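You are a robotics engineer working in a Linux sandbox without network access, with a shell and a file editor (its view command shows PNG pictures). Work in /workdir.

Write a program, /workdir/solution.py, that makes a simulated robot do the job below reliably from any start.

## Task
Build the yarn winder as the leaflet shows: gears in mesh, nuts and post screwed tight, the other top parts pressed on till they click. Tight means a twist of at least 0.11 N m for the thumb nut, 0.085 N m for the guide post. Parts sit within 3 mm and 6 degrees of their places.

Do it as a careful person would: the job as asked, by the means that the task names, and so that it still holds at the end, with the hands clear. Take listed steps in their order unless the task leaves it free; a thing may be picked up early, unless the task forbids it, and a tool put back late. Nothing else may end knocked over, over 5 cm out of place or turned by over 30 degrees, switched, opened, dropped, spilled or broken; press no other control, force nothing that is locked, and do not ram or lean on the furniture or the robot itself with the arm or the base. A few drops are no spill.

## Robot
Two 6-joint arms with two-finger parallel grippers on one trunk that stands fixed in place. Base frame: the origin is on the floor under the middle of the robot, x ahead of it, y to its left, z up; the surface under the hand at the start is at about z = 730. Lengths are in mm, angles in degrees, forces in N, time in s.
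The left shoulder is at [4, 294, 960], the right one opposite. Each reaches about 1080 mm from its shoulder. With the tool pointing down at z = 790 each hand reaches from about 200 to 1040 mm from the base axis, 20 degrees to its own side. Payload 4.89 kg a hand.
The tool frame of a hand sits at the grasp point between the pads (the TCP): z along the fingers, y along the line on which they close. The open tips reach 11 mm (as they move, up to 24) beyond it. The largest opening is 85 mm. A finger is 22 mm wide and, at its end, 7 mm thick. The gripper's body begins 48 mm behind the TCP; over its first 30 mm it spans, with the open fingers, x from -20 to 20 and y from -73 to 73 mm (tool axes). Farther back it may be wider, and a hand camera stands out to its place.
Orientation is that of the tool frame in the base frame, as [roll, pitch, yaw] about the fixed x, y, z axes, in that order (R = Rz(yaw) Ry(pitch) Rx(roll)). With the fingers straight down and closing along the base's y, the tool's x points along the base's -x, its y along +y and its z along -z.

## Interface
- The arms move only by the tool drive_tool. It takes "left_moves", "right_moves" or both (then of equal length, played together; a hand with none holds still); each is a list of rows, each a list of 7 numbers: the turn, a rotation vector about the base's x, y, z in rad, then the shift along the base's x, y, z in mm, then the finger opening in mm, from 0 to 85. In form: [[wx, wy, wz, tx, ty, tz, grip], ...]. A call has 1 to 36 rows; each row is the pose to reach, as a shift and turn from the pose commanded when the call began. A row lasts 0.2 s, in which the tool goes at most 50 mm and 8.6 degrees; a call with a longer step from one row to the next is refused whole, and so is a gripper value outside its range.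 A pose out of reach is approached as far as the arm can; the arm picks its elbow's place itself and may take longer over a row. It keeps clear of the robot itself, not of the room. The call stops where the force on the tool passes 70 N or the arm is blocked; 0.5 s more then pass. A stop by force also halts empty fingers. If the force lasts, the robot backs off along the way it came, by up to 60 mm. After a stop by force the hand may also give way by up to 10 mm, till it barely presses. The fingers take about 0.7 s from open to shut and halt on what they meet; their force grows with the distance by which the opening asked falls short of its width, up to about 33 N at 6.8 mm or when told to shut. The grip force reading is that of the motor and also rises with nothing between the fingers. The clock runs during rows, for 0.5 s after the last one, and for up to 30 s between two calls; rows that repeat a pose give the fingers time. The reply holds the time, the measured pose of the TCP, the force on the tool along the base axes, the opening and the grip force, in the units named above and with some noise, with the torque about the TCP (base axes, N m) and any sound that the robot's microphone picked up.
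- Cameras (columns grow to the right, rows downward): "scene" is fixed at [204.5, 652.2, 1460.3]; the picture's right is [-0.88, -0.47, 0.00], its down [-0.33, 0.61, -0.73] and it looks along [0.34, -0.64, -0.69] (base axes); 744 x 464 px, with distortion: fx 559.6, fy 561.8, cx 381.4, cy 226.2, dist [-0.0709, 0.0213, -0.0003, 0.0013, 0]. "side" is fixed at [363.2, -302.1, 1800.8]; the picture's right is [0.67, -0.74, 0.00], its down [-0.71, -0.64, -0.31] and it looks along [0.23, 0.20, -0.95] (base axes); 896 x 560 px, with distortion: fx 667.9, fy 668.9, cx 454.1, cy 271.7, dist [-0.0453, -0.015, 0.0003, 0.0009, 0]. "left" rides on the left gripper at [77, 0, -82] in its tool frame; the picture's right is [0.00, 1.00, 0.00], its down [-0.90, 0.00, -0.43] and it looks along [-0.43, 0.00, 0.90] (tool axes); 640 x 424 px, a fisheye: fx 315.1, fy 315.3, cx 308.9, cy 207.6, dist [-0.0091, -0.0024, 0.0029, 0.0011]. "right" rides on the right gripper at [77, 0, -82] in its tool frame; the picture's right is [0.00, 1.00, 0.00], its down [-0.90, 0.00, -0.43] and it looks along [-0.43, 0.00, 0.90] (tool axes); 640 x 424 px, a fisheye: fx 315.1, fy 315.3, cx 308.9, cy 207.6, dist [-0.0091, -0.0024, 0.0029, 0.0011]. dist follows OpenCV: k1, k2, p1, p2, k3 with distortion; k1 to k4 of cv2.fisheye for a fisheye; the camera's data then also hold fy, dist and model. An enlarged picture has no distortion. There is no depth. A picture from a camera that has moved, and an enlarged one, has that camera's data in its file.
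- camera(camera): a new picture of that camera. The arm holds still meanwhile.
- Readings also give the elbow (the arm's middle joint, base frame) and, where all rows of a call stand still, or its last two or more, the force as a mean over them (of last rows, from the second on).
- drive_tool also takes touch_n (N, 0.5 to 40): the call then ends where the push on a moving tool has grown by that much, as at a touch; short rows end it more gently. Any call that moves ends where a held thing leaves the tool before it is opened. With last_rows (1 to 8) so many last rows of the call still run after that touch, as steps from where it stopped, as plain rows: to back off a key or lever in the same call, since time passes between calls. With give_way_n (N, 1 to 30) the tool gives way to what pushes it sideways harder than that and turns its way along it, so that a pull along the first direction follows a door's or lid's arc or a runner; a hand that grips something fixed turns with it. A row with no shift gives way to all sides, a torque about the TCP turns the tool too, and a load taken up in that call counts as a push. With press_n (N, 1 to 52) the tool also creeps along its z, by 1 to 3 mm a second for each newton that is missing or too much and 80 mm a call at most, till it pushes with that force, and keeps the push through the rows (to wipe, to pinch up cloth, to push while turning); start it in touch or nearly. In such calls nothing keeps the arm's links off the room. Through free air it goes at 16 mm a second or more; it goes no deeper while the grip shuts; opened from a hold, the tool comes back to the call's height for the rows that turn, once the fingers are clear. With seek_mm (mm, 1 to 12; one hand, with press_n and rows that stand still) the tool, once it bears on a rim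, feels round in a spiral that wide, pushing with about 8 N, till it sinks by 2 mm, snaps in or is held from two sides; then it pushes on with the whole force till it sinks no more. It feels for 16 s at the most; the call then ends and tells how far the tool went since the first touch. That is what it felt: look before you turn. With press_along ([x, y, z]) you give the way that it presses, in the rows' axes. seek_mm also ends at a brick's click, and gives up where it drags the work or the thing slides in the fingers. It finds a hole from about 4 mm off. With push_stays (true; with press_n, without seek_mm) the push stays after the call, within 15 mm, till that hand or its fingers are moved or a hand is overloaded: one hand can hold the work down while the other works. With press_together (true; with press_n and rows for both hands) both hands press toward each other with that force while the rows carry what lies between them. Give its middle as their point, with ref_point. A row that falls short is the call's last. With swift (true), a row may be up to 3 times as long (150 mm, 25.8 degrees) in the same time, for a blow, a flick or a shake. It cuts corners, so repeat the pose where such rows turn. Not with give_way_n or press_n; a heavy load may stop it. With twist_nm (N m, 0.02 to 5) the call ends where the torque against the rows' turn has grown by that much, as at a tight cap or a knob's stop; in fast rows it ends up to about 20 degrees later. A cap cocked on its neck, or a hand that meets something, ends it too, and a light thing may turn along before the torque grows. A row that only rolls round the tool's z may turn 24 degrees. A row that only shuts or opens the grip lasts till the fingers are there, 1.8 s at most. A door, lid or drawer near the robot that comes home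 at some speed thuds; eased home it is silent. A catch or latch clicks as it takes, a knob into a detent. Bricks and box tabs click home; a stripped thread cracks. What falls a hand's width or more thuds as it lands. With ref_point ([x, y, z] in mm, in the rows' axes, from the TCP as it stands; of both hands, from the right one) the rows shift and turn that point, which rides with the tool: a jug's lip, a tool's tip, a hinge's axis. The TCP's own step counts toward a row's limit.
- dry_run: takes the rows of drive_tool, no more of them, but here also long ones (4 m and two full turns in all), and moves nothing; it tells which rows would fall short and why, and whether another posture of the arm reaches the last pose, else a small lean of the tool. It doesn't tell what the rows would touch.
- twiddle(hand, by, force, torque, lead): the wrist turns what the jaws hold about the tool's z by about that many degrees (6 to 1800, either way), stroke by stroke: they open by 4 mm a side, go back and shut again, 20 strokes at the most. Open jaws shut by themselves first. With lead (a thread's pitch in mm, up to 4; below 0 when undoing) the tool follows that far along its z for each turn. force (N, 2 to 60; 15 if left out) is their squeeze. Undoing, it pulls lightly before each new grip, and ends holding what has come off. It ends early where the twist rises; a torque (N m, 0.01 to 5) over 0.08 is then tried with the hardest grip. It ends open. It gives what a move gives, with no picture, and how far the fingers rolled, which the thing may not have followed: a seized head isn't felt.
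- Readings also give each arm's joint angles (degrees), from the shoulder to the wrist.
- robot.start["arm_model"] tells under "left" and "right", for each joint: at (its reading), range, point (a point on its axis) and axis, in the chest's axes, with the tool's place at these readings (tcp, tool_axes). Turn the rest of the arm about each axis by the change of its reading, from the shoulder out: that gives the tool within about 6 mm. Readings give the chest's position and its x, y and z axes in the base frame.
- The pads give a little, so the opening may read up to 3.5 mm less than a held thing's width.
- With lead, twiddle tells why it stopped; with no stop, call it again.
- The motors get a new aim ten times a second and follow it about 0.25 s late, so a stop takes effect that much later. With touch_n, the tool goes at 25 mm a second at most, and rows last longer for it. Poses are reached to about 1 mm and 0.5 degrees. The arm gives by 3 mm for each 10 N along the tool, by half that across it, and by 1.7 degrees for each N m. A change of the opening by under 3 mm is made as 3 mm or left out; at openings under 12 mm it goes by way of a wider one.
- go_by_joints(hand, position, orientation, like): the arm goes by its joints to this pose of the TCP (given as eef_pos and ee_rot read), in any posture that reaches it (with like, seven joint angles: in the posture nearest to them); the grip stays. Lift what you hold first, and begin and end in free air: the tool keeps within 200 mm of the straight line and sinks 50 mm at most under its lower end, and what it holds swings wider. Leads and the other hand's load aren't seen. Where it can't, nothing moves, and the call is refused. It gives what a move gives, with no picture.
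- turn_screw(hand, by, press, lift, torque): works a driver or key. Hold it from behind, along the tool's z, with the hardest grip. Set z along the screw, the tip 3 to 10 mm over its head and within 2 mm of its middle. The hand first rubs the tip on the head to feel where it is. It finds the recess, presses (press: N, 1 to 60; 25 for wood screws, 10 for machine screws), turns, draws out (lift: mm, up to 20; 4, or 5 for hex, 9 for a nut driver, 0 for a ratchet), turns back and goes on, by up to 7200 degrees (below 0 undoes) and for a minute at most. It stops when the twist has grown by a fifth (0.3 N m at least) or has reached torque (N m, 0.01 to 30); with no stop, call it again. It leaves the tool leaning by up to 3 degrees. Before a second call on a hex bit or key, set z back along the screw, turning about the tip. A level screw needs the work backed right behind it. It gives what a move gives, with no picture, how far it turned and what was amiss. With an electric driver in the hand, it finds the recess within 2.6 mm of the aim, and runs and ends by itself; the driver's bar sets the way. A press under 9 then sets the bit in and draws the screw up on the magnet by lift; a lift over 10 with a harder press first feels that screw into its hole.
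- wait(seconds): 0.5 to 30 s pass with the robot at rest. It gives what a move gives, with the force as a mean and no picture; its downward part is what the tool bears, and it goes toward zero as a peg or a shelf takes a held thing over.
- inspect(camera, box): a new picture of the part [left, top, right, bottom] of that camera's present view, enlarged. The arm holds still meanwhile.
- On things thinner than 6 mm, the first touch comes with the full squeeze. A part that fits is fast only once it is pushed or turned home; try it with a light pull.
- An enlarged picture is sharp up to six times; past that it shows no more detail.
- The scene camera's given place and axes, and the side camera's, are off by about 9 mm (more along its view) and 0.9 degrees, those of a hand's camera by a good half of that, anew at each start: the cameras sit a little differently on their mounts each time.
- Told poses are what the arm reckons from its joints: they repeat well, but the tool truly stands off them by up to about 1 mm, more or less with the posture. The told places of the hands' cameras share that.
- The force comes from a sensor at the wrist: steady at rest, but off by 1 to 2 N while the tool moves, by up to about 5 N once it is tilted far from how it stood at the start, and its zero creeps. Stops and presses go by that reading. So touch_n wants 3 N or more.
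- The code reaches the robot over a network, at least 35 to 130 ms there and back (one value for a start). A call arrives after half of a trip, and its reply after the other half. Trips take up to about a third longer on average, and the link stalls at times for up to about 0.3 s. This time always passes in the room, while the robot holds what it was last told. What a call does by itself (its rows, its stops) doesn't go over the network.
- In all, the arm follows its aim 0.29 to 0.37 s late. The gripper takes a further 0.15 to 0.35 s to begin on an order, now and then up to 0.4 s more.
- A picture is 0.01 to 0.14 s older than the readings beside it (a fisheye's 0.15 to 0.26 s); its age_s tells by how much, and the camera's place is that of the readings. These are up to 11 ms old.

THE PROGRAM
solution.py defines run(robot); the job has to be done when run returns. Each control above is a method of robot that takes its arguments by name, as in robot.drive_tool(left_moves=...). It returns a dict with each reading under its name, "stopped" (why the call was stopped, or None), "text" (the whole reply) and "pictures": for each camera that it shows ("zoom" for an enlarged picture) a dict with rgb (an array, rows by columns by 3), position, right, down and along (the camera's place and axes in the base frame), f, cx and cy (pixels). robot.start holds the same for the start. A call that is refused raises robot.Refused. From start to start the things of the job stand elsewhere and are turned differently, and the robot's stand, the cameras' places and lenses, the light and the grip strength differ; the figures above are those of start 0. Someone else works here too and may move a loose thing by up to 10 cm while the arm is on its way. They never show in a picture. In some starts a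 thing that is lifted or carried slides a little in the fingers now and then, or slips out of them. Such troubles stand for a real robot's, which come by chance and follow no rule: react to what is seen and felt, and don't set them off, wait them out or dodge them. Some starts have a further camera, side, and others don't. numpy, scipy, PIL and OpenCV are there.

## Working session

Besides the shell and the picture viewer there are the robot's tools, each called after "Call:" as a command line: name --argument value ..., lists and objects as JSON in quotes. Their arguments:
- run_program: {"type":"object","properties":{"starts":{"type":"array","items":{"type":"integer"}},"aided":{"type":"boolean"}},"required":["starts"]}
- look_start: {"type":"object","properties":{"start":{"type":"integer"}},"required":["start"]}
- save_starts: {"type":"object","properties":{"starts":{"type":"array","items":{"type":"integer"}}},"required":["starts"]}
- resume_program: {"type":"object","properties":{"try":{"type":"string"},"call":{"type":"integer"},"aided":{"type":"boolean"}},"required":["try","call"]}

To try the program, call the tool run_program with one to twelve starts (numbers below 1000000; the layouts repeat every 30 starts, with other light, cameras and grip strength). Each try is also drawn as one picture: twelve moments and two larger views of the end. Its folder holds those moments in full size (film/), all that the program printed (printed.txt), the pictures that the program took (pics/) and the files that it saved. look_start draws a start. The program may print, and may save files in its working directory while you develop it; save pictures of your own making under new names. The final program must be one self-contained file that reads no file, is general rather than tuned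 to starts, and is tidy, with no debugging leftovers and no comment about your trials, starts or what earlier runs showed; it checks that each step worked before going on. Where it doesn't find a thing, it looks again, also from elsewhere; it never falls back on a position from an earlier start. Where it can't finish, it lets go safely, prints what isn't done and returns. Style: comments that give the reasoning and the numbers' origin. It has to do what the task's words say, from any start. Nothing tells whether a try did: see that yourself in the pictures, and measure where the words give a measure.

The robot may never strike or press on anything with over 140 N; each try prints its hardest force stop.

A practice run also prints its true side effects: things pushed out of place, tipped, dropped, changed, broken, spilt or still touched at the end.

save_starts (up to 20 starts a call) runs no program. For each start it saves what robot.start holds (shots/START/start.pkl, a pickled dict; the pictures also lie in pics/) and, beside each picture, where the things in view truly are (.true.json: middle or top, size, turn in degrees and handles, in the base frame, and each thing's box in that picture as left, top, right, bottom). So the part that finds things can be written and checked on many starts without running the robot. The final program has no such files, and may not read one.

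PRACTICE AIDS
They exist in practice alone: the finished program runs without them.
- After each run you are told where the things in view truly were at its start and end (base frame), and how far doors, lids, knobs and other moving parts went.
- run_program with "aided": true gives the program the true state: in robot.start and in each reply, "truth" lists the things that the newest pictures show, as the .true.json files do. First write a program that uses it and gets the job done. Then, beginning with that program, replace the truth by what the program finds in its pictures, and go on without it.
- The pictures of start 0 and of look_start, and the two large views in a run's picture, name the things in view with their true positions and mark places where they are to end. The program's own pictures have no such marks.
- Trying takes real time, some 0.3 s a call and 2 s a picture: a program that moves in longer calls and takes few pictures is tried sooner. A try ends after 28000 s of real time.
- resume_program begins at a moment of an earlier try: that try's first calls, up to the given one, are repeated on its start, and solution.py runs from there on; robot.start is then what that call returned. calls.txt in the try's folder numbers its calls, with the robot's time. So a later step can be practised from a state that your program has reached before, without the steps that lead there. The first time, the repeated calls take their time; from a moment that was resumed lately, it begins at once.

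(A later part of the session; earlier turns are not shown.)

```bash
cd /workdir && cat dev/src/30_vision.py dev/src/40_arm.py
```

```text
# ---------------------------------------------------------------------------------------------
# Seeing: a known shape is placed so that its contour falls on the edges in a picture.
# ---------------------------------------------------------------------------------------------
def log_colour(rgb):
    """Brightness, redness and blueness as logarithms, so that light and colour cast only add."""
    r, g, b = np.moveaxis(np.log(np.asarray(rgb, np.float32) + 12), -1, 0)
    return np.stack([(r + g + b) / 3, r - g, b - g], -1)


def sample(image, uv):
    flat = uv.reshape(len(uv), -1, 2).astype(np.float32)
    out = cv2.remap(image, flat[..., 0], flat[..., 1], cv2.INTER_LINEAR,
                    borderMode=cv2.BORDER_REPLICATE)
    return out.reshape(uv.shape[:-1] + image.shape[2:])


class View:
    """A picture of a hand's camera, with the tool's pose and opening when it was taken."""

    def __init__(self, picture, tool, mount, opening):
        self.pic, self.tool, self.opening = picture, tool, opening
        self.cam = tool @ mount
        self.fisheye = picture.get("model") == "fisheye"
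        self.size = np.array(picture["rgb"].shape[1::-1])
        self.colour = log_colour(picture["rgb"])
        # Shadows change the brightness but hardly the hue, so hue counts double for edges.
        self.edges = self.colour * np.float32([1, 2, 2])

    def project(self, points):
        pic = self.pic
        local = (np.asarray(points, float) - self.cam.p) @ self.cam.R
        xy, depth = local[..., :2], local[..., 2:]
        if self.fisheye:
            angle = np.arctan2(np.linalg.norm(xy, axis=-1, keepdims=True), depth)
            xy = unit(xy) * angle * np.polyval([*pic["dist"][::-1], 1], angle ** 2)
        else:
            xy = xy / np.maximum(depth, 1.0)
        return xy * [pic["f"], pic.get("fy", pic["f"])] + [pic["cx"], pic["cy"]]

    def ray(self, uv):
        pic = self.pic
        xy = (np.asarray(uv, float) - [pic["cx"], pic["cy"]]) / [pic["f"], pic.get("fy", pic["f"])]
        radius = np.linalg.norm(xy, axis=-1, keepdims=True)
        angle = np.arctan(radius)
        if self.fisheye:
            angle = radius / np.polyval([*pic["dist"][::-1], 1], radius ** 2)
        return np.concatenate([unit(xy) * np.sin(angle), np.cos(angle)], -1) @ self.cam.R.T

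    def on_plane(self, uv, height):
        ray = self.ray(uv)
        return self.cam.p + ray * (height - self.cam.p[2]) / np.minimum(ray[..., 2:], -1e-3)

    def px_per_mm(self, point):
        side = unit(np.cross(point - self.cam.p, self.cam.R[:, 1]))
        return float(np.linalg.norm(self.project(point + side) - self.project(point)))

    def shows(self, points, margin=1.0):
        """Which points are inside the picture and not behind the hand's own fingers."""
        uv = self.project(points)
        inside = ((uv > 3) & (uv < self.size - 4)).all(-1)
        inside &= unit(points - self.cam.p) @ self.cam.axis > 0.5   # the image circle ends at 60 degrees
        tip, half = fingertip(self.opening), self.opening / 2
        hand = [block(self.tool, [-20, -45, -103], [20, 45, -48])]
        for pose in (self.tool, self.tool @ Pose([0, 0, 0], turn(Z, 180))):
            hand += [block(pose, [-11, half, tip - 45], [11, half + 13, tip]),
                     block(pose, [-20, half, -100], [20, half + 38, tip - 42])]
        return inside & ~behind(points, self.cam.p, hand, margin)

    def contour(self, shape, pose, hidden=()):
        """The shape's contour clear of the `hidden` blocks: its points, their pixels and normals."""
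        points, tangents = shape.contour(pose.inv() @ self.cam.p)
        world = pose @ points
        keep = self.shows(world) & ~behind(world, self.cam.p, hidden, 0.0)
        uv = self.project(world[keep])
        along = unit(self.project(world[keep] + 0.05 * tangents[keep] @ pose.R.T) - uv)
        return points[keep], uv, along[:, ::-1] * [1, -1]


EDGE = 0.03         # a step in log colour per pixel that counts as half an edge; grain is far less


def search(view, shape, poses, reach, grain=1.0, hidden=()):
    """Slide each pose up to `reach` over its level plane; gives (score, pose), best first.

    `grain` is the pixel size in mm to which the picture is reduced for this."""
    scale = view.px_per_mm(poses[0].p)
    shrink = min(1.0, 1 / (scale * grain))
    image = cv2.resize(view.edges, None, fx=shrink, fy=shrink, interpolation=cv2.INTER_AREA)
    image = cv2.GaussianBlur(image, (0, 0), 0.7)
    n = int(np.ceil(reach * scale * shrink))
    outlines = [view.contour(shape, pose, hidden)[1:] for pose in poses]
    pixels = [np.rint((uv + 0.5) * shrink - 0.5).astype(int) for uv, _ in outlines]
    if min(len(px) for px in pixels) < 12:
        return [(0.0, poses[0])]
    low, high = np.vstack(pixels).min(0) - n, np.vstack(pixels).max(0) + n + 1
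    image = np.pad(image, ((n + 2, n + 2), (n + 2, n + 2), (0, 0)), "edge")
    gy, gx = np.gradient(image[low[1] + n + 2:high[1] + n + 2, low[0] + n + 2:high[0] + n + 2],
                         axis=(0, 1))
    across = np.array([np.linalg.norm(gx * np.cos(a) + gy * np.sin(a), axis=-1)
                       for a in np.arange(12) * np.pi / 12])
    # An edge counts for the direction that it has, and not for the one across it.
    maps = np.maximum(across - np.roll(across, 6, 0), 0) / (across.max(0) + 2 * EDGE)
    found = []
    for pose, px, (_, normal) in zip(poses, pixels, outlines):
        kinds = np.rint(np.arctan2(normal[:, 1], normal[:, 0]) * 12 / np.pi).astype(int) % 12
        total = sum(maps[k, v - n:v + n + 1, u - n:u + n + 1] for k, (u, v) in zip(kinds, px - low))
        dv, du = np.unravel_index(total.argmax(), total.shape)
        middle = pose @ shape.middle
        moved = view.on_plane(view.project(middle) + np.array([du - n, dv - n]) / shrink, middle[2])
        found.append((float(total.max()) / len(px), pose + (moved - middle)))
    return sorted(found, key=lambda item: -item[0])


def refine(view, shape, pose, freedom, reach=1.5, hidden=()):
    """Least-squares fit of a nearly right pose; gives it and the share of contour that has edges.

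    Each row of `freedom` is a motion (shift in mm, turn in rad about the shape's middle) by
    which the pose is uncertain."""
    freedom = np.asarray(freedom, float)
    start, middle = pose, pose @ shape.middle

    def posed(amounts):
        motion = amounts @ freedom
        return start.turned(spin(motion[3:]), middle) + motion[:3]

    scale = view.px_per_mm(middle)
    image = cv2.GaussianBlur(view.edges, (0, 0), 0.8)
    amounts, support = np.zeros(len(freedom)), 0.0
    finest = max(1.0, 0.15 * scale)
    for width in np.geomspace(max(reach * scale, 1.5 * finest), finest, 6):
        pose = posed(amounts)
        points, uv, normal = view.contour(shape, pose, hidden)
        if len(points) < 12:
            return start, 0.0
        steps = np.arange(-np.ceil(2 * width) - 2, np.ceil(2 * width) + 2.1, 0.5)
        along = normal[:, None, None, ::-1] * [1, -1] * np.linspace(-2, 2, 5)[:, None]
        strip = sample(image, uv[:, None, None] + normal[:, None, None] * steps[:, None, None] + along)
        strip = strip.mean(2)
        slope = np.linalg.norm(strip[:, 2:] - strip[:, :-2], axis=-1)
        before, here, after = slope[:, :-2], slope[:, 1:-1], slope[:, 2:]
        offset = steps[2:-2] + 0.25 * (before - after) / np.minimum(before - 2 * here + after, -1e-6)
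        # Every edge near a contour point pulls on it, by its strength and nearness.
        strength = ((here > before) & (here >= after)) * here ** 2 / (here ** 2 + EDGE ** 2)
        rates = np.stack([((view.project(posed(amounts + 0.01 * e) @ points) - uv) * normal).sum(1)
                          for e in np.eye(len(freedom))], 1) * 100
        change = np.zeros(len(freedom))
        for _ in range(8):
            near = np.exp(-np.minimum(((offset - (rates @ change)[:, None]) / width) ** 2, 50))
            weight = strength * near
            pull = (weight * np.where(strength > 0, offset, 0)).sum(1)
            change = np.linalg.solve(rates.T @ (rates * weight.sum(1)[:, None]) + 4 * np.eye(len(change)),
                                     rates.T @ pull - 4 * amounts)
        amounts = amounts + change
        support = float(weight.max(1).mean())
    return posed(amounts), support


def motions(shifts=(), turns=()):
    """Rows for refine: shifts as vectors in mm, turns as vectors in degrees."""
    return [[*s, 0, 0, 0] for s in shifts] + [[0, 0, 0, *np.radians(t)] for t in turns]


# ---------------------------------------------------------------------------------------------
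# Reach and clearance
# ---------------------------------------------------------------------------------------------
# Link lengths as robot.start["arm_model"] gives them; the left arm mirrors the right one.
SHOULDER, UPPER_ARM, FOREARM, OFFSET, WRIST, HAND = np.array([60.0, 420, 960]), 425, 392, 134, 100, 242


def posture(side, tool):
    """Roll of the last joint, and balls (x, y, z, radius) that cover the arm, for a tool pose.

    None where a joint would be near its limit or the arm near a stretched or flat posture."""
    origin = SHOULDER * [1, side, 1]
    wrist = tool.p - HAND * tool.axis - origin
    if np.hypot(*wrist[:2]) < 200:
        return None
    out = bearing(heading(wrist) + side * np.degrees(np.arcsin(OFFSET / np.hypot(*wrist[:2]))))
    across = np.array([-out[1], out[0], 0])
    link = unit(np.cross(tool.axis, across))
    knuckle = wrist - WRIST * link
    r, h = knuckle @ out, knuckle[2]
    bend = np.arccos(np.clip((r * r + h * h - UPPER_ARM ** 2 - FOREARM ** 2) / (2 * UPPER_ARM * FOREARM), -1, 1))
    lift = np.arctan2(r, h) - np.arctan2(FOREARM * np.sin(bend), UPPER_ARM + FOREARM * np.cos(bend))
    roll = np.degrees(np.arctan2(np.cross(link, tool.R[:, 0]) @ tool.axis, -link @ tool.R[:, 0]))
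    if not 14 < np.degrees(bend) < 152 or abs(tool.axis @ across) > 0.9 or abs(roll) > 170:
        return None
    elbow = UPPER_ARM * (np.sin(lift) * out + np.cos(lift) * Z)
    end = r * out + h * Z
    links = [(wrist + 60 * tool.axis, wrist - 20 * tool.axis, 42, 3), (wrist, knuckle - 20 * link, 43, 4),
             (knuckle, end + side * 15 * across, 46, 5), (end, elbow, 48, 9), (elbow, elbow, 70, 1)]
    return roll, np.vstack([np.c_[origin + np.linspace(a, b, n), np.full(n, radius)]
                            for a, b, radius, n in links])


@functools.lru_cache
def hand_balls(opening):
    """Balls that cover the gripper and its camera, in the tool frame; the tips as bare points."""
    tip, half = fingertip(opening), opening / 2
    balls = []
    for side in (-1, 1):
        for x in (-11, -5.5, 0, 5.5, 11):
            for back, thick in ((0, 7), (6, 13), (14, 13), (22, 13), (30, 13), (38, 13)):
                balls += [(x, side * (half + out), tip - back, 0) for out in (0, thick)]
        # The linkage: from the finger's root out to its knee, and on to the knuckle by the palm.
        root, knee = np.array([half + 8, tip - 42]), np.array([half + 25, tip - 48])
        knuckle = np.array([55 + half / 5, -64 - half / 2])
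        for y, z in np.vstack([np.linspace(root, knee, 3), np.linspace(knee, knuckle, 6)[1:]]):
            balls += [(x, side * y, z, 8) for x in (-10, 10)]
        balls += [(0, side * 10, -66, 20), (0, side * 22, -82, 22)]
    balls += [(0, 0, z, 40) for z in (-120, -145, -170)]
    balls += [(-43, 0, -102, 27), (52, 0, -114, 13), (81, 0, -100, 23)]
    return np.array(balls, float)


def placed(pose, balls):
    return np.c_[pose @ balls[:, :3], balls[:, 3]]


def clearance(balls, blocks):
    """The least distance between any ball and any block."""
    if not len(blocks):
        return np.inf
    blocks = np.asarray(blocks)
    local = np.einsum("kbi,kij->kbj", balls[:, :3] - blocks[:, None, :3], blocks[:, 3:12].reshape(-1, 3, 3))
    over = np.abs(local) - blocks[:, None, 12:15]
    rounded = blocks[:, 15:]
    x, y, z = over[..., 0] + rounded, over[..., 1] + rounded, over[..., 2]
    flat = np.hypot(np.maximum(x, 0), np.maximum(y, 0)) + np.minimum(np.maximum(x, y), 0) - rounded
    gap = np.hypot(np.maximum(flat, 0), np.maximum(z, 0)) + np.minimum(np.maximum(flat, z), 0)
    return float((gap - balls[:, 3]).min())


def lean_and_yaw(R):
    lean = swing(-Z, R[:, 2])
    return lean, heading((spin(-lean) @ R @ DOWN)[:, 0])


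def glide(side, start, end, shift, degrees):
    """Poses on the straight way between two, at most so far apart, without the first.

    The wrist can't turn endlessly, so the yaw goes the way round that its last joint allows."""
    (lean0, yaw0), (lean1, yaw1) = lean_and_yaw(start.R), lean_and_yaw(end.R)
    yaw = wrap(yaw1 - yaw0)
    ends = posture(side, start), posture(side, end)
    if all(ends):
        yaw += 360 * round((ends[1][0] - ends[0][0] - yaw) / 360)
    n = int(np.ceil(max(1, np.linalg.norm(end.p - start.p) / shift,
                        (abs(yaw) + np.degrees(np.linalg.norm(lean1 - lean0))) / degrees)))
    return [Pose(start.p + t * (end.p - start.p),
                 spin(lean0 + t * (lean1 - lean0)) @ turn(Z, yaw0 + t * yaw) @ DOWN)
            for t in np.arange(1, n + 1) / n]


# ---------------------------------------------------------------------------------------------
# An arm
# ---------------------------------------------------------------------------------------------
class Setback(Exception):
    """A step went wrong in a way that another attempt may mend."""


class Arm:
    def __init__(self, robot, name):
        self.robot, self.name, self.side = robot, name, 1 if name == "left" else -1
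        self.mount = CAMERA         # where its camera truly sits, once calibrated
        self.base = None            # the winder's base as this arm reckons it
        # Where it waits: high up before its own shoulder, out of the other's way.
        self.park = Pose([380, 400 * self.side, 1080], DOWN)
        self.asked = 85.0           # the opening last asked for
        self.held = None            # the Thing in its jaws, and
        self.hold = None            # that thing's pose in the tool frame
        self.read(robot.start)

    def read(self, reply):
        self.reply = reply
        angles = reply[self.name + "_ee_rot"]
        self.tool = Pose(reply[self.name + "_eef_pos"],
                         Rotation.from_euler("xyz", angles, degrees=True).as_matrix())
        self.opening = float(np.clip(reply[self.name + "_gripper_width"], 0, 85))
        return reply

    def drive(self, poses, **options):
        """One call through these poses, which count from where the tool is measured to be."""
        rows = [[*Rotation.from_matrix(pose.R @ self.tool.R.T).as_rotvec(), *(pose.p - self.tool.p),
                 self.asked] for pose in poses]
        rows = {self.name + "_moves": np.round(rows, 5).tolist()}
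        return self.read(self.robot.drive_tool(**rows, **options))

    def move(self, *goals, step=45.0, settle=1, **options):
        """Go through the goals on straight lines; gives why it was stopped, or None."""
        poses = []
        for start, end in zip((self.tool, *goals), goals):
            poses += glide(self.side, start, end, step, 8.0)
        poses += poses[-1:] * settle
        # A call's turn must stay under half a circle to be written as one rotation vector.
        for first in range(0, len(poses), 20):
            if self.drive(poses[first:first + 20], **options)["stopped"]:
                break
        return self.reply["stopped"]

    def jaws(self, opening):
        self.asked = float(np.clip(opening, 0, 85))
        return self.drive([self.tool] * 2)

    def look(self, point=None, radius=None):
        """A whole picture, or one enlarged round a point so that it shows that radius."""
        if point is None:
            picture = self.robot.camera(camera=self.name)["pictures"][self.name]
        else:
            lens = View(self.robot.start["pictures"][self.name], self.tool, self.mount, self.opening)
            half = np.clip(radius * lens.px_per_mm(point), 40, lens.size[1] / 2 - 1)
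            centre = np.clip(lens.project(point), half, lens.size - 1 - half)
            box = [int(v) for v in (*(centre - half), *(centre + half))]
            picture = self.robot.inspect(camera=self.name, box=box)["pictures"]["zoom"]
        # The picture's axes come with more digits than the tool's angles do.
        axes = Rotation.from_matrix(np.column_stack([picture[k] for k in ("right", "down", "along")]))
        return View(picture, Pose(self.tool.p, axes.as_matrix() @ CAMERA.R.T), self.mount, self.opening)


def aimed(point, distance, yaw, pitch=0.0):
    """The tool pose from which the camera has this point in the middle of its picture.

    At pitch 0 the fingers point down; at 25.5 degrees the camera does."""
    R = turn(Z, yaw) @ turn(Y, pitch) @ DOWN
    return Pose(point - R @ (CAMERA.p + distance * CAMERA.axis), R)
```

```bash
cd /workdir && cat dev/src/50_calib.py dev/src/60_survey.py
```

```text
# ---------------------------------------------------------------------------------------------
# The base, and the calibration of a hand's camera on it
# ---------------------------------------------------------------------------------------------
TABLE = 730.0       # about; each arm measures it by the base


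def top_view(view, height, reach=420, grain=2.0):
    """The picture laid onto a level plane: its points, their colours, and which ones it shows."""
    steps = np.arange(-reach, reach, grain)
    centre = view.cam.p + 100 * unit(view.cam.axis * [1, 1, 0])
    x, y = np.meshgrid(centre[0] + steps, centre[1] + steps, indexing="ij")
    points = np.stack([x, y, np.full_like(x, height)], -1)
    return points, sample(view.colour, view.project(points)), view.shows(points, 2)


def table_colour(colour):
    """The table is the one wide green thing: take the middle of the greener half of a view."""
    green = -colour[:, 1] - colour[:, 2]
    calm = np.abs(colour[:, 1] - colour[:, 2]) < 0.3
    return np.median(colour[calm & (green >= np.percentile(green[calm], 50))], axis=0)


def find_base(view):
    """The base's pose from one whole picture, or None: a brown oblong with its four screws."""
    points, colour, seen = top_view(view, TABLE + BASE_THICK)
    hue = colour - table_colour(colour[seen])
    brown = seen & (hue[..., 1] > 0.2) & (hue[..., 1] < 0.9) & (hue[..., 0] < -0.2) & (hue[..., 2] > -0.4)
    brown = cv2.morphologyEx(brown.astype(np.uint8), cv2.MORPH_CLOSE, np.ones((3, 3)))
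    cover = cv2.blur(cv2.morphologyEx(brown, cv2.MORPH_OPEN, np.ones((9, 9))).astype(np.float32), (151, 67))
    if cover.max() < 0.5:
        return None
    middle = points[cover > cover.max() - 0.02].mean(0)
    offset = np.r_[(BASE_LOW + BASE_HIGH) / 2, 0]
    poses = [Pose(middle - turn(Z, yaw) @ offset, turn(Z, yaw)) for yaw in np.arange(-12, 12.1, 1.0)]
    score, pose = search(view, BASE, poses, 30, 2.0)[0]
    return pose if score > 0.2 else None


def solve_mount(views, base, mount):
    """The camera's true mount and the base's pose that best explain the screws in all views.

    Gives them with the scatter that is left, in mm, and the number of screws that were used."""
    def unpack(v):
        return CAMERA @ Pose(v[:3], spin(v[3:6])), Pose(v[6:9], spin(v[9] * Z))

    def misses(v):
        mount, base = unpack(v)
        out = []
        for view, screws, pixels, scale in sightings:
            view.cam = view.tool @ mount
            out.append((view.project(base @ screws) - pixels).ravel() / scale)
        # The data sheet's spread for the mount, 5 mm and half a degree, keeps it in bounds.
        return np.concatenate(out + [v[:3] * 0.2 / 5, v[3:6] * 0.2 / 0.01])

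    shift = CAMERA.inv() @ mount
    values = np.r_[shift.p, Rotation.from_matrix(shift.R).as_rotvec(), base.p, np.radians(heading(base.R[:, 0]))]
    for rough in (True, False):
        mount, base = unpack(values)
        sightings = []
        for view in views:
            view.cam = view.tool @ mount
            guess = base
            if rough:
                # An uncalibrated camera sees the base shifted, turned and at a wrong distance.
                along = unit(base.p - view.cam.p)
                guesses = [search(view, BASE, [Pose(base.p + d * along, turn(Z, a) @ base.R)
                                               for a in (-1, 0, 1)], 25, 1.5)[0] for d in (-8, 0, 8)]
                guess = max(guesses, key=lambda item: item[0])[1]
                guess = refine(view, BASE, guess, motions(5 * np.eye(3), np.eye(3)), 2.5)[0]
            found = []
            for screw in SCREWS[view.shows(guess @ SCREWS, 6)]:
                pose = search(view, SCREW, [Pose(guess @ screw)], 2.5 if rough else 1.5, 0.6)[0][1]
                pose, support = refine(view, SCREW, pose, motions([5 * X, 5 * Y]), 0.6)
                if support > 0.3:
                    found.append((screw, view.project(pose.p)))
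            if found:
                sightings.append((view, *map(np.array, zip(*found)), view.px_per_mm(base.p)))
        if not sightings:
            return mount, base, np.inf, 0
        fit = least_squares(misses, values, x_scale=[1, 1, 1, 0.01, 0.01, 0.01, 1, 1, 1, 0.01],
                            loss="cauchy", f_scale=1.0 if rough else 0.3)
        values = fit.x
    left = np.abs(fit.fun[:-6])
    return (*unpack(values), float(1.48 * np.median(left)), int((left < 0.8).sum() // 2))


# Yaw, pitch, distance and sideways shift of the calibrating views: turns about two axes tell the
# camera's place, near and far its tilt, and the shifts its roll from the base's yaw.
CALIBRATION = [(0, 20, 380, 110), (0, 10, 330, -110), (0, 0, 255, 0), (80, 18, 300, 30), (110, 0, 280, -30),
               (0, -18, 290, 0), (-110, 0, 280, 30), (-80, 18, 300, -30)]


# ---------------------------------------------------------------------------------------------
# Finding what lies on the table
# ---------------------------------------------------------------------------------------------
def find_leaflet(view, base):
    """The leaflet's pose, or None: its board is looked for anywhere behind the base."""
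    # Its print has bolder edges than its white rim, so only the loss of the table's green counts.
    _, colour, seen = top_view(view, base.p[2] - BASE_THICK, 250, 5.0)
    greenness = cv2.GaussianBlur(view.colour - table_colour(colour[seen]), (0, 0), 1.0)[..., 1:].sum(-1)
    view = copy.copy(view)
    view.edges = np.clip(greenness, 0.02, 0.11)[..., None] * np.float32([2, 2, 2])
    poses = [base @ Pose([x, y, -BASE_THICK], turn(Z, yaw))
             for x in (160, 210, 260) for y in range(-90, 181, 30) for yaw in range(-8, 9, 2)]
    score, pose = search(view, LEAFLET, poses, 28, 3.0)[0]
    return refine(view, LEAFLET, pose, motions([9 * X, 9 * Y], [2 * Z]), 8.0)[0] if score > 0.2 else None


def table_edge(views, base, outward, hidden):
    """How far from the base's middle the table ends, along one of the base's axes, or None."""
    reach, run = np.arange(200, 800, 2.0), np.arange(-300, 301, 6.0)
    points = base @ (reach[:, None, None] * outward + run[:, None] * np.cross(Z, outward) - BASE_THICK * Z)
    steps = []
    for view in views:
        colour = cv2.blur(sample(view.edges, view.project(points)), (5, 1))
        seen = view.shows(points, 2) & ~behind(points, view.cam.p, hidden, 10)
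        steps.append(np.where(seen[4:] & seen[:-4], np.linalg.norm(colour[4:] - colour[:-4], axis=-1), -1))
    # The edge is the first line out from the base along which nearly everything changes colour.
    lines = np.array([np.percentile(row[row >= 0], 25) if (row >= 0).sum() > 30 else 0 for row in np.hstack(steps)])
    return float(reach[2 + np.argmax(lines > 0.07)]) if lines.max() > 0.07 else None


class Spot:
    """A patch of a picture that isn't the table's colour, as it lies on the table."""

    def __init__(self, view, points, colours):
        self.view = view
        (x, y), size, angle = cv2.minAreaRect(points[:, :2].astype(np.float32))
        self.frame, self.size = Pose([x, y, points[0, 2]], turn(Z, angle)), np.array(size) + 2
        self.colour = np.median(colours, axis=0)


def mismatch(colour, kind):
    """How unlike a kind's colour this one is, both less the table's; under 1 is alike."""
    # Glare mixes white into a colour, most of all on brass.
    glare = np.linspace(0, 0.7 if kind is NUT else 0.25, 8)[:, None]
    tints = kind.colour + glare * (np.array([0.5, 0.08, 0.05]) - kind.colour)
    return np.linalg.norm((colour - tints) / [0.55, 0.14, 0.17], axis=1).min()


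def find_spots(view, table, hidden, reach=420, grain=2.0):
    """All spots in a picture, apart from what the `hidden` blocks cover."""
    points, colour, seen = top_view(view, table + 8, reach, grain)
    seen &= ~behind(points, view.cam.p, hidden, 3)
    if seen.sum() < 500:
        return []
    colour = cv2.GaussianBlur(colour - table_colour(colour[seen]), (0, 0), 0.8)
    contrast = colour
    for slack in (1.3, 1.0, 1.0):
        # Sun and shade shift the table between warm and cold, but leave it green.
        greenness, warmth = contrast[..., 1] + contrast[..., 2], contrast[..., 1] - contrast[..., 2]
        odd = seen & ((np.abs(greenness) > 0.07 * slack) | (np.abs(warmth) > 0.24 * slack))
        bare = cv2.erode((seen & ~odd).astype(np.float32), np.ones((3, 3)))
        around = cv2.GaussianBlur(np.dstack([colour * bare[..., None], bare]), (0, 0), 24 / grain)
        contrast = colour - around[..., :3] / (around[..., 3:] + 1e-3)
    odd = cv2.morphologyEx(odd.astype(np.uint8), cv2.MORPH_OPEN, np.ones((2, 2)))
    count, labels = cv2.connectedComponents(cv2.morphologyEx(odd, cv2.MORPH_CLOSE, np.ones((3, 3))))
    patches = (labels == label for label in range(1, count))
    return [Spot(view, points[patch], contrast[patch]) for patch in patches if patch.sum() * grain ** 2 > 50]


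def resting(kind, point, lying, step):
    """The poses that a part can have with its middle over a point of the surface that bears it."""
    if lying:
        tilt, height = kind.rest
        turns = [turn(Z, a) @ turn(Y, tilt) for a in np.arange(0, 180 if kind.even else 360, step)]
    else:
        height = kind.height / 2
        period = 180 if kind is EYE else 360 / kind.shape.teeth if isinstance(kind.shape, Gear) else 0
        turns = [turn(Z, a) for a in np.linspace(0, period, 12 if kind is EYE else 6 if period else 1, False)]
    return [Pose(point + height * Z - R @ kind.shape.middle, R) for R in turns]


def propose(spot, table, kinds, hidden):
    """What a spot may be: (kind, pose) for each kind and way of resting that has its colour and size."""
    view, found = spot.view, []
    grain = max(0.5, 1 / view.px_per_mm(spot.frame.p))
    for kind in (kind for kind in kinds if mismatch(spot.colour, kind) < 1.4):
        for lying in (False, True) if kind.rest else (False,):
            height = kind.rest[1] if lying else kind.height / 2
            point = view.on_plane(view.project(spot.frame.p), table + height) - height * Z
            poses = resting(kind, point, lying, 12)
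            # The kind's outline, laid on the spot's plane, has to be about as long as the spot.
            outline = view.on_plane(view.project(poses[0] @ kind.surface), spot.frame.p[2])
            length = max(cv2.minAreaRect(outline[:, :2].astype(np.float32))[1])
            if 0.4 < spot.size.max() / length < 1.45:
                reach = 5 + max(0.0, length - spot.size.max()) / 2
                found.append((kind, search(view, kind.shape, poses, reach, grain, hidden)[0][1]))
    return found


def likeness(view, kind, pose, hidden):
    """How well a picture bears out a part in this pose, from 0 to 1; None if it doesn't show the place."""
    middle = pose @ kind.shape.middle
    inside = pose @ (kind.surface * [0.7, 0.7, 0.8] + kind.shape.middle / 5)
    shown = view.shows(inside, 2) & ~behind(inside, view.cam.p, hidden, 0)
    if shown.mean() < 0.7:
        return None
    around = np.vstack([circle(max(kind.radius, kind.height / 2) + gap, 0, 5)[0] for gap in (15, 35)]) + middle
    table = table_colour(sample(view.colour, view.project(around[view.shows(around, 2)])))
    colour = np.median(sample(view.colour, view.project(inside[shown])), axis=0) - table
    edges = search(view, kind.shape, [pose], 2.5, max(0.5, 1 / view.px_per_mm(middle)), hidden)[0][0]
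    return edges / (1 + 0.3 * mismatch(colour, kind) ** 3)


def fit_resting(view, kind, point, reach, hidden):
    """The exact pose of a part near a point of the surface that bears it, with its likeness."""
    results = []
    for lying in (False, True) if kind.rest else (False,):
        found = search(view, kind.shape, resting(kind, point, lying, 8), reach, 0.7, hidden)
        # A lying part looks much the same end for end, so the best pose of either way is tried.
        reverse = [item for item in found if item[1].axis @ found[0][1].axis < 0]
        for _, pose in found[:1] + reverse[:1]:
            freedom = motions([3 * X, 3 * Y, 0.3 * Z], [5 * Z] if lying or len(found) > 1 else [])
            results.append(refine(view, kind.shape, pose, freedom, 1.5, hidden))
    pose, support = max(results, key=lambda item: item[1])
    if kind is LARGE:
        # The teeth leave the turn open by multiples of 12 degrees; the steel crank pin settles it.
        poses = [pose @ Pose([0, 0, 0], turn(Z, a)) for a in range(0, 360, 12)]
        pin = CRANK + np.arange(12, 19)[:, None] * Z
        pose = min(poses, key=lambda p: sample(view.colour, view.project(p @ pin))[:, 1].mean())
    return pose, support


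class Thing:
    """One part of the kit."""

    def __init__(self, kind, pose):
        self.kind, self.pose = kind, pose
        self.mounted = False

    @property
    def middle(self):
        return self.pose @ self.kind.shape.middle

    @property
    def upright(self):
        return self.pose.axis[2] > 0.9

    def balls(self):
        points = self.pose @ self.kind.surface
        return np.c_[points, np.zeros(len(points))]

    def blocks(self):
        blocks = [column(self.pose, *cylinder) for cylinder in self.kind.bulk]
        if self.kind is LARGE:
            blocks.append(column(self.pose @ Pose(CRANK), 4, 10, 30))
        return blocks


class Bench:
    """What is known of the table and the things on it."""

    def __init__(self, base, leaflet, right, near):
        self.base, self.table = base, base.p[2] - BASE_THICK
        self.things, self.strangers = [], []
        self.winder = [block(base, [*BASE_LOW, -BASE_THICK], [*BASE_HIGH, 0])]
        self.pins = {name: column(base @ Pose(tip * [1, 1, 0]), 4, 0, tip[2]) for name, tip in PINS.items() if name != 'crank'}
        # The leaflet's stand is loose, so it gets 6 mm more all round for the error of its fit.
        wide = BOARD_WIDE / 2 + 6
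        self.row = (base.inv() @ leaflet.p)[0]
        rear = self.row + FOOT_DEEP + 10
        self.room = [block(leaflet @ BOARD, [-6, -wide, -6], [40, wide, BOARD_LONG + 6]),
                     block(leaflet, [0, -wide, 0], [FOOT_DEEP + 6, wide, 8]),
                     block(leaflet, [130, -wide, 0], [FOOT_DEEP + 6, wide, 230]),
                     # Beyond the table's right edge and behind the leaflet there may be walls.
                     block(base, [-2000, -2000, -800], [2000, -right, 2000]),
                     block(base, [rear, -2000, -800], [2000, 2000, 2000])]
        self.floor = block(base, [-2000, -2000, -40], [10 - near, 2000, -8])
        self.limits = np.array([-near, -right]), np.array([rear, 2000])

    def fixed(self):
        """Blocks for the base with all that is on it."""
        mounted = [row for thing in self.things if thing.mounted for row in thing.blocks()]
        return self.winder + list(self.pins.values()) + mounted

    def obstacles(self, *apart):
        loose = [row for thing in self.things if thing not in apart for row in thing.blocks()]
        return self.winder + list(self.pins.values()) + loose + self.room + self.strangers

    def spots(self, view, reach=420):
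        return find_spots(view, self.table, self.fixed() + self.room + [self.floor], reach)

    def missing(self, kind):
        return kind.count - sum(thing.kind is kind for thing in self.things)

    def take_stock(self, views):
        """Match the spots in these views with the parts that are still missing; gives the spots."""
        wanted = {kind: self.missing(kind) for kind in KINDS}
        spots = [spot for view in views for spot in self.spots(view)]
        hidden, ranked = self.fixed() + self.room, []
        for spot in spots:
            for kind, pose in propose(spot, self.table, [kind for kind in KINDS if wanted[kind]], hidden):
                if any(other.kind is kind and np.linalg.norm(other.pose.p - pose.p) < 3 for _, other in ranked):
                    continue
                # One picture can mislead (glare whitens brass, a slant view lays a tall part down).
                scores = [likeness(view, kind, pose, hidden) for view in views if unit(view.cam.p - pose.p)[2] > 0.6]
                scores = [score for score in scores if score is not None]
                # Other kits have like parts, but farther from this base.
                far = max(0.0, np.linalg.norm(pose.p - self.base.p) - 430)
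                ranked.append((sum(scores) / (len(scores) + 0.3) - far / 500, Thing(kind, pose)))
        # Large parts come first among equals, as a detail of one can look like a small part.
        for score, thing in sorted(ranked, key=lambda item: -item[0] * item[1].kind.height ** 0.1):
            taken = [row for other in self.things for row in other.blocks()] + self.strangers
            if score > 0.15 and wanted[thing.kind] and clearance(thing.balls(), taken) > 0 \
                    and all(clearance(other.balls(), thing.blocks()) > 0 for other in self.things):
                self.things.append(thing)
                wanted[thing.kind] -= 1
        return spots

    def note_strangers(self, spots):
        """Keep the spots that are no part of the kit as obstacles."""
        self.strangers = []
        known = [row for thing in self.things for row in thing.blocks()]
        for spot in spots:
            if spot.size.min() > 13 and not behind(spot.frame.p[None], spot.view.cam.p, known, 6)[0]:
                # Strange things are low, but for those in a row with the leaflet: other leaflets.
                tall = (self.base.inv() @ spot.frame.p)[0] > self.row + 20 and spot.size.max() > 90
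                self.strangers.append(block(spot.frame, [*(-spot.size / 2), -8], [*(spot.size / 2), 280 if tall else 35]))
```

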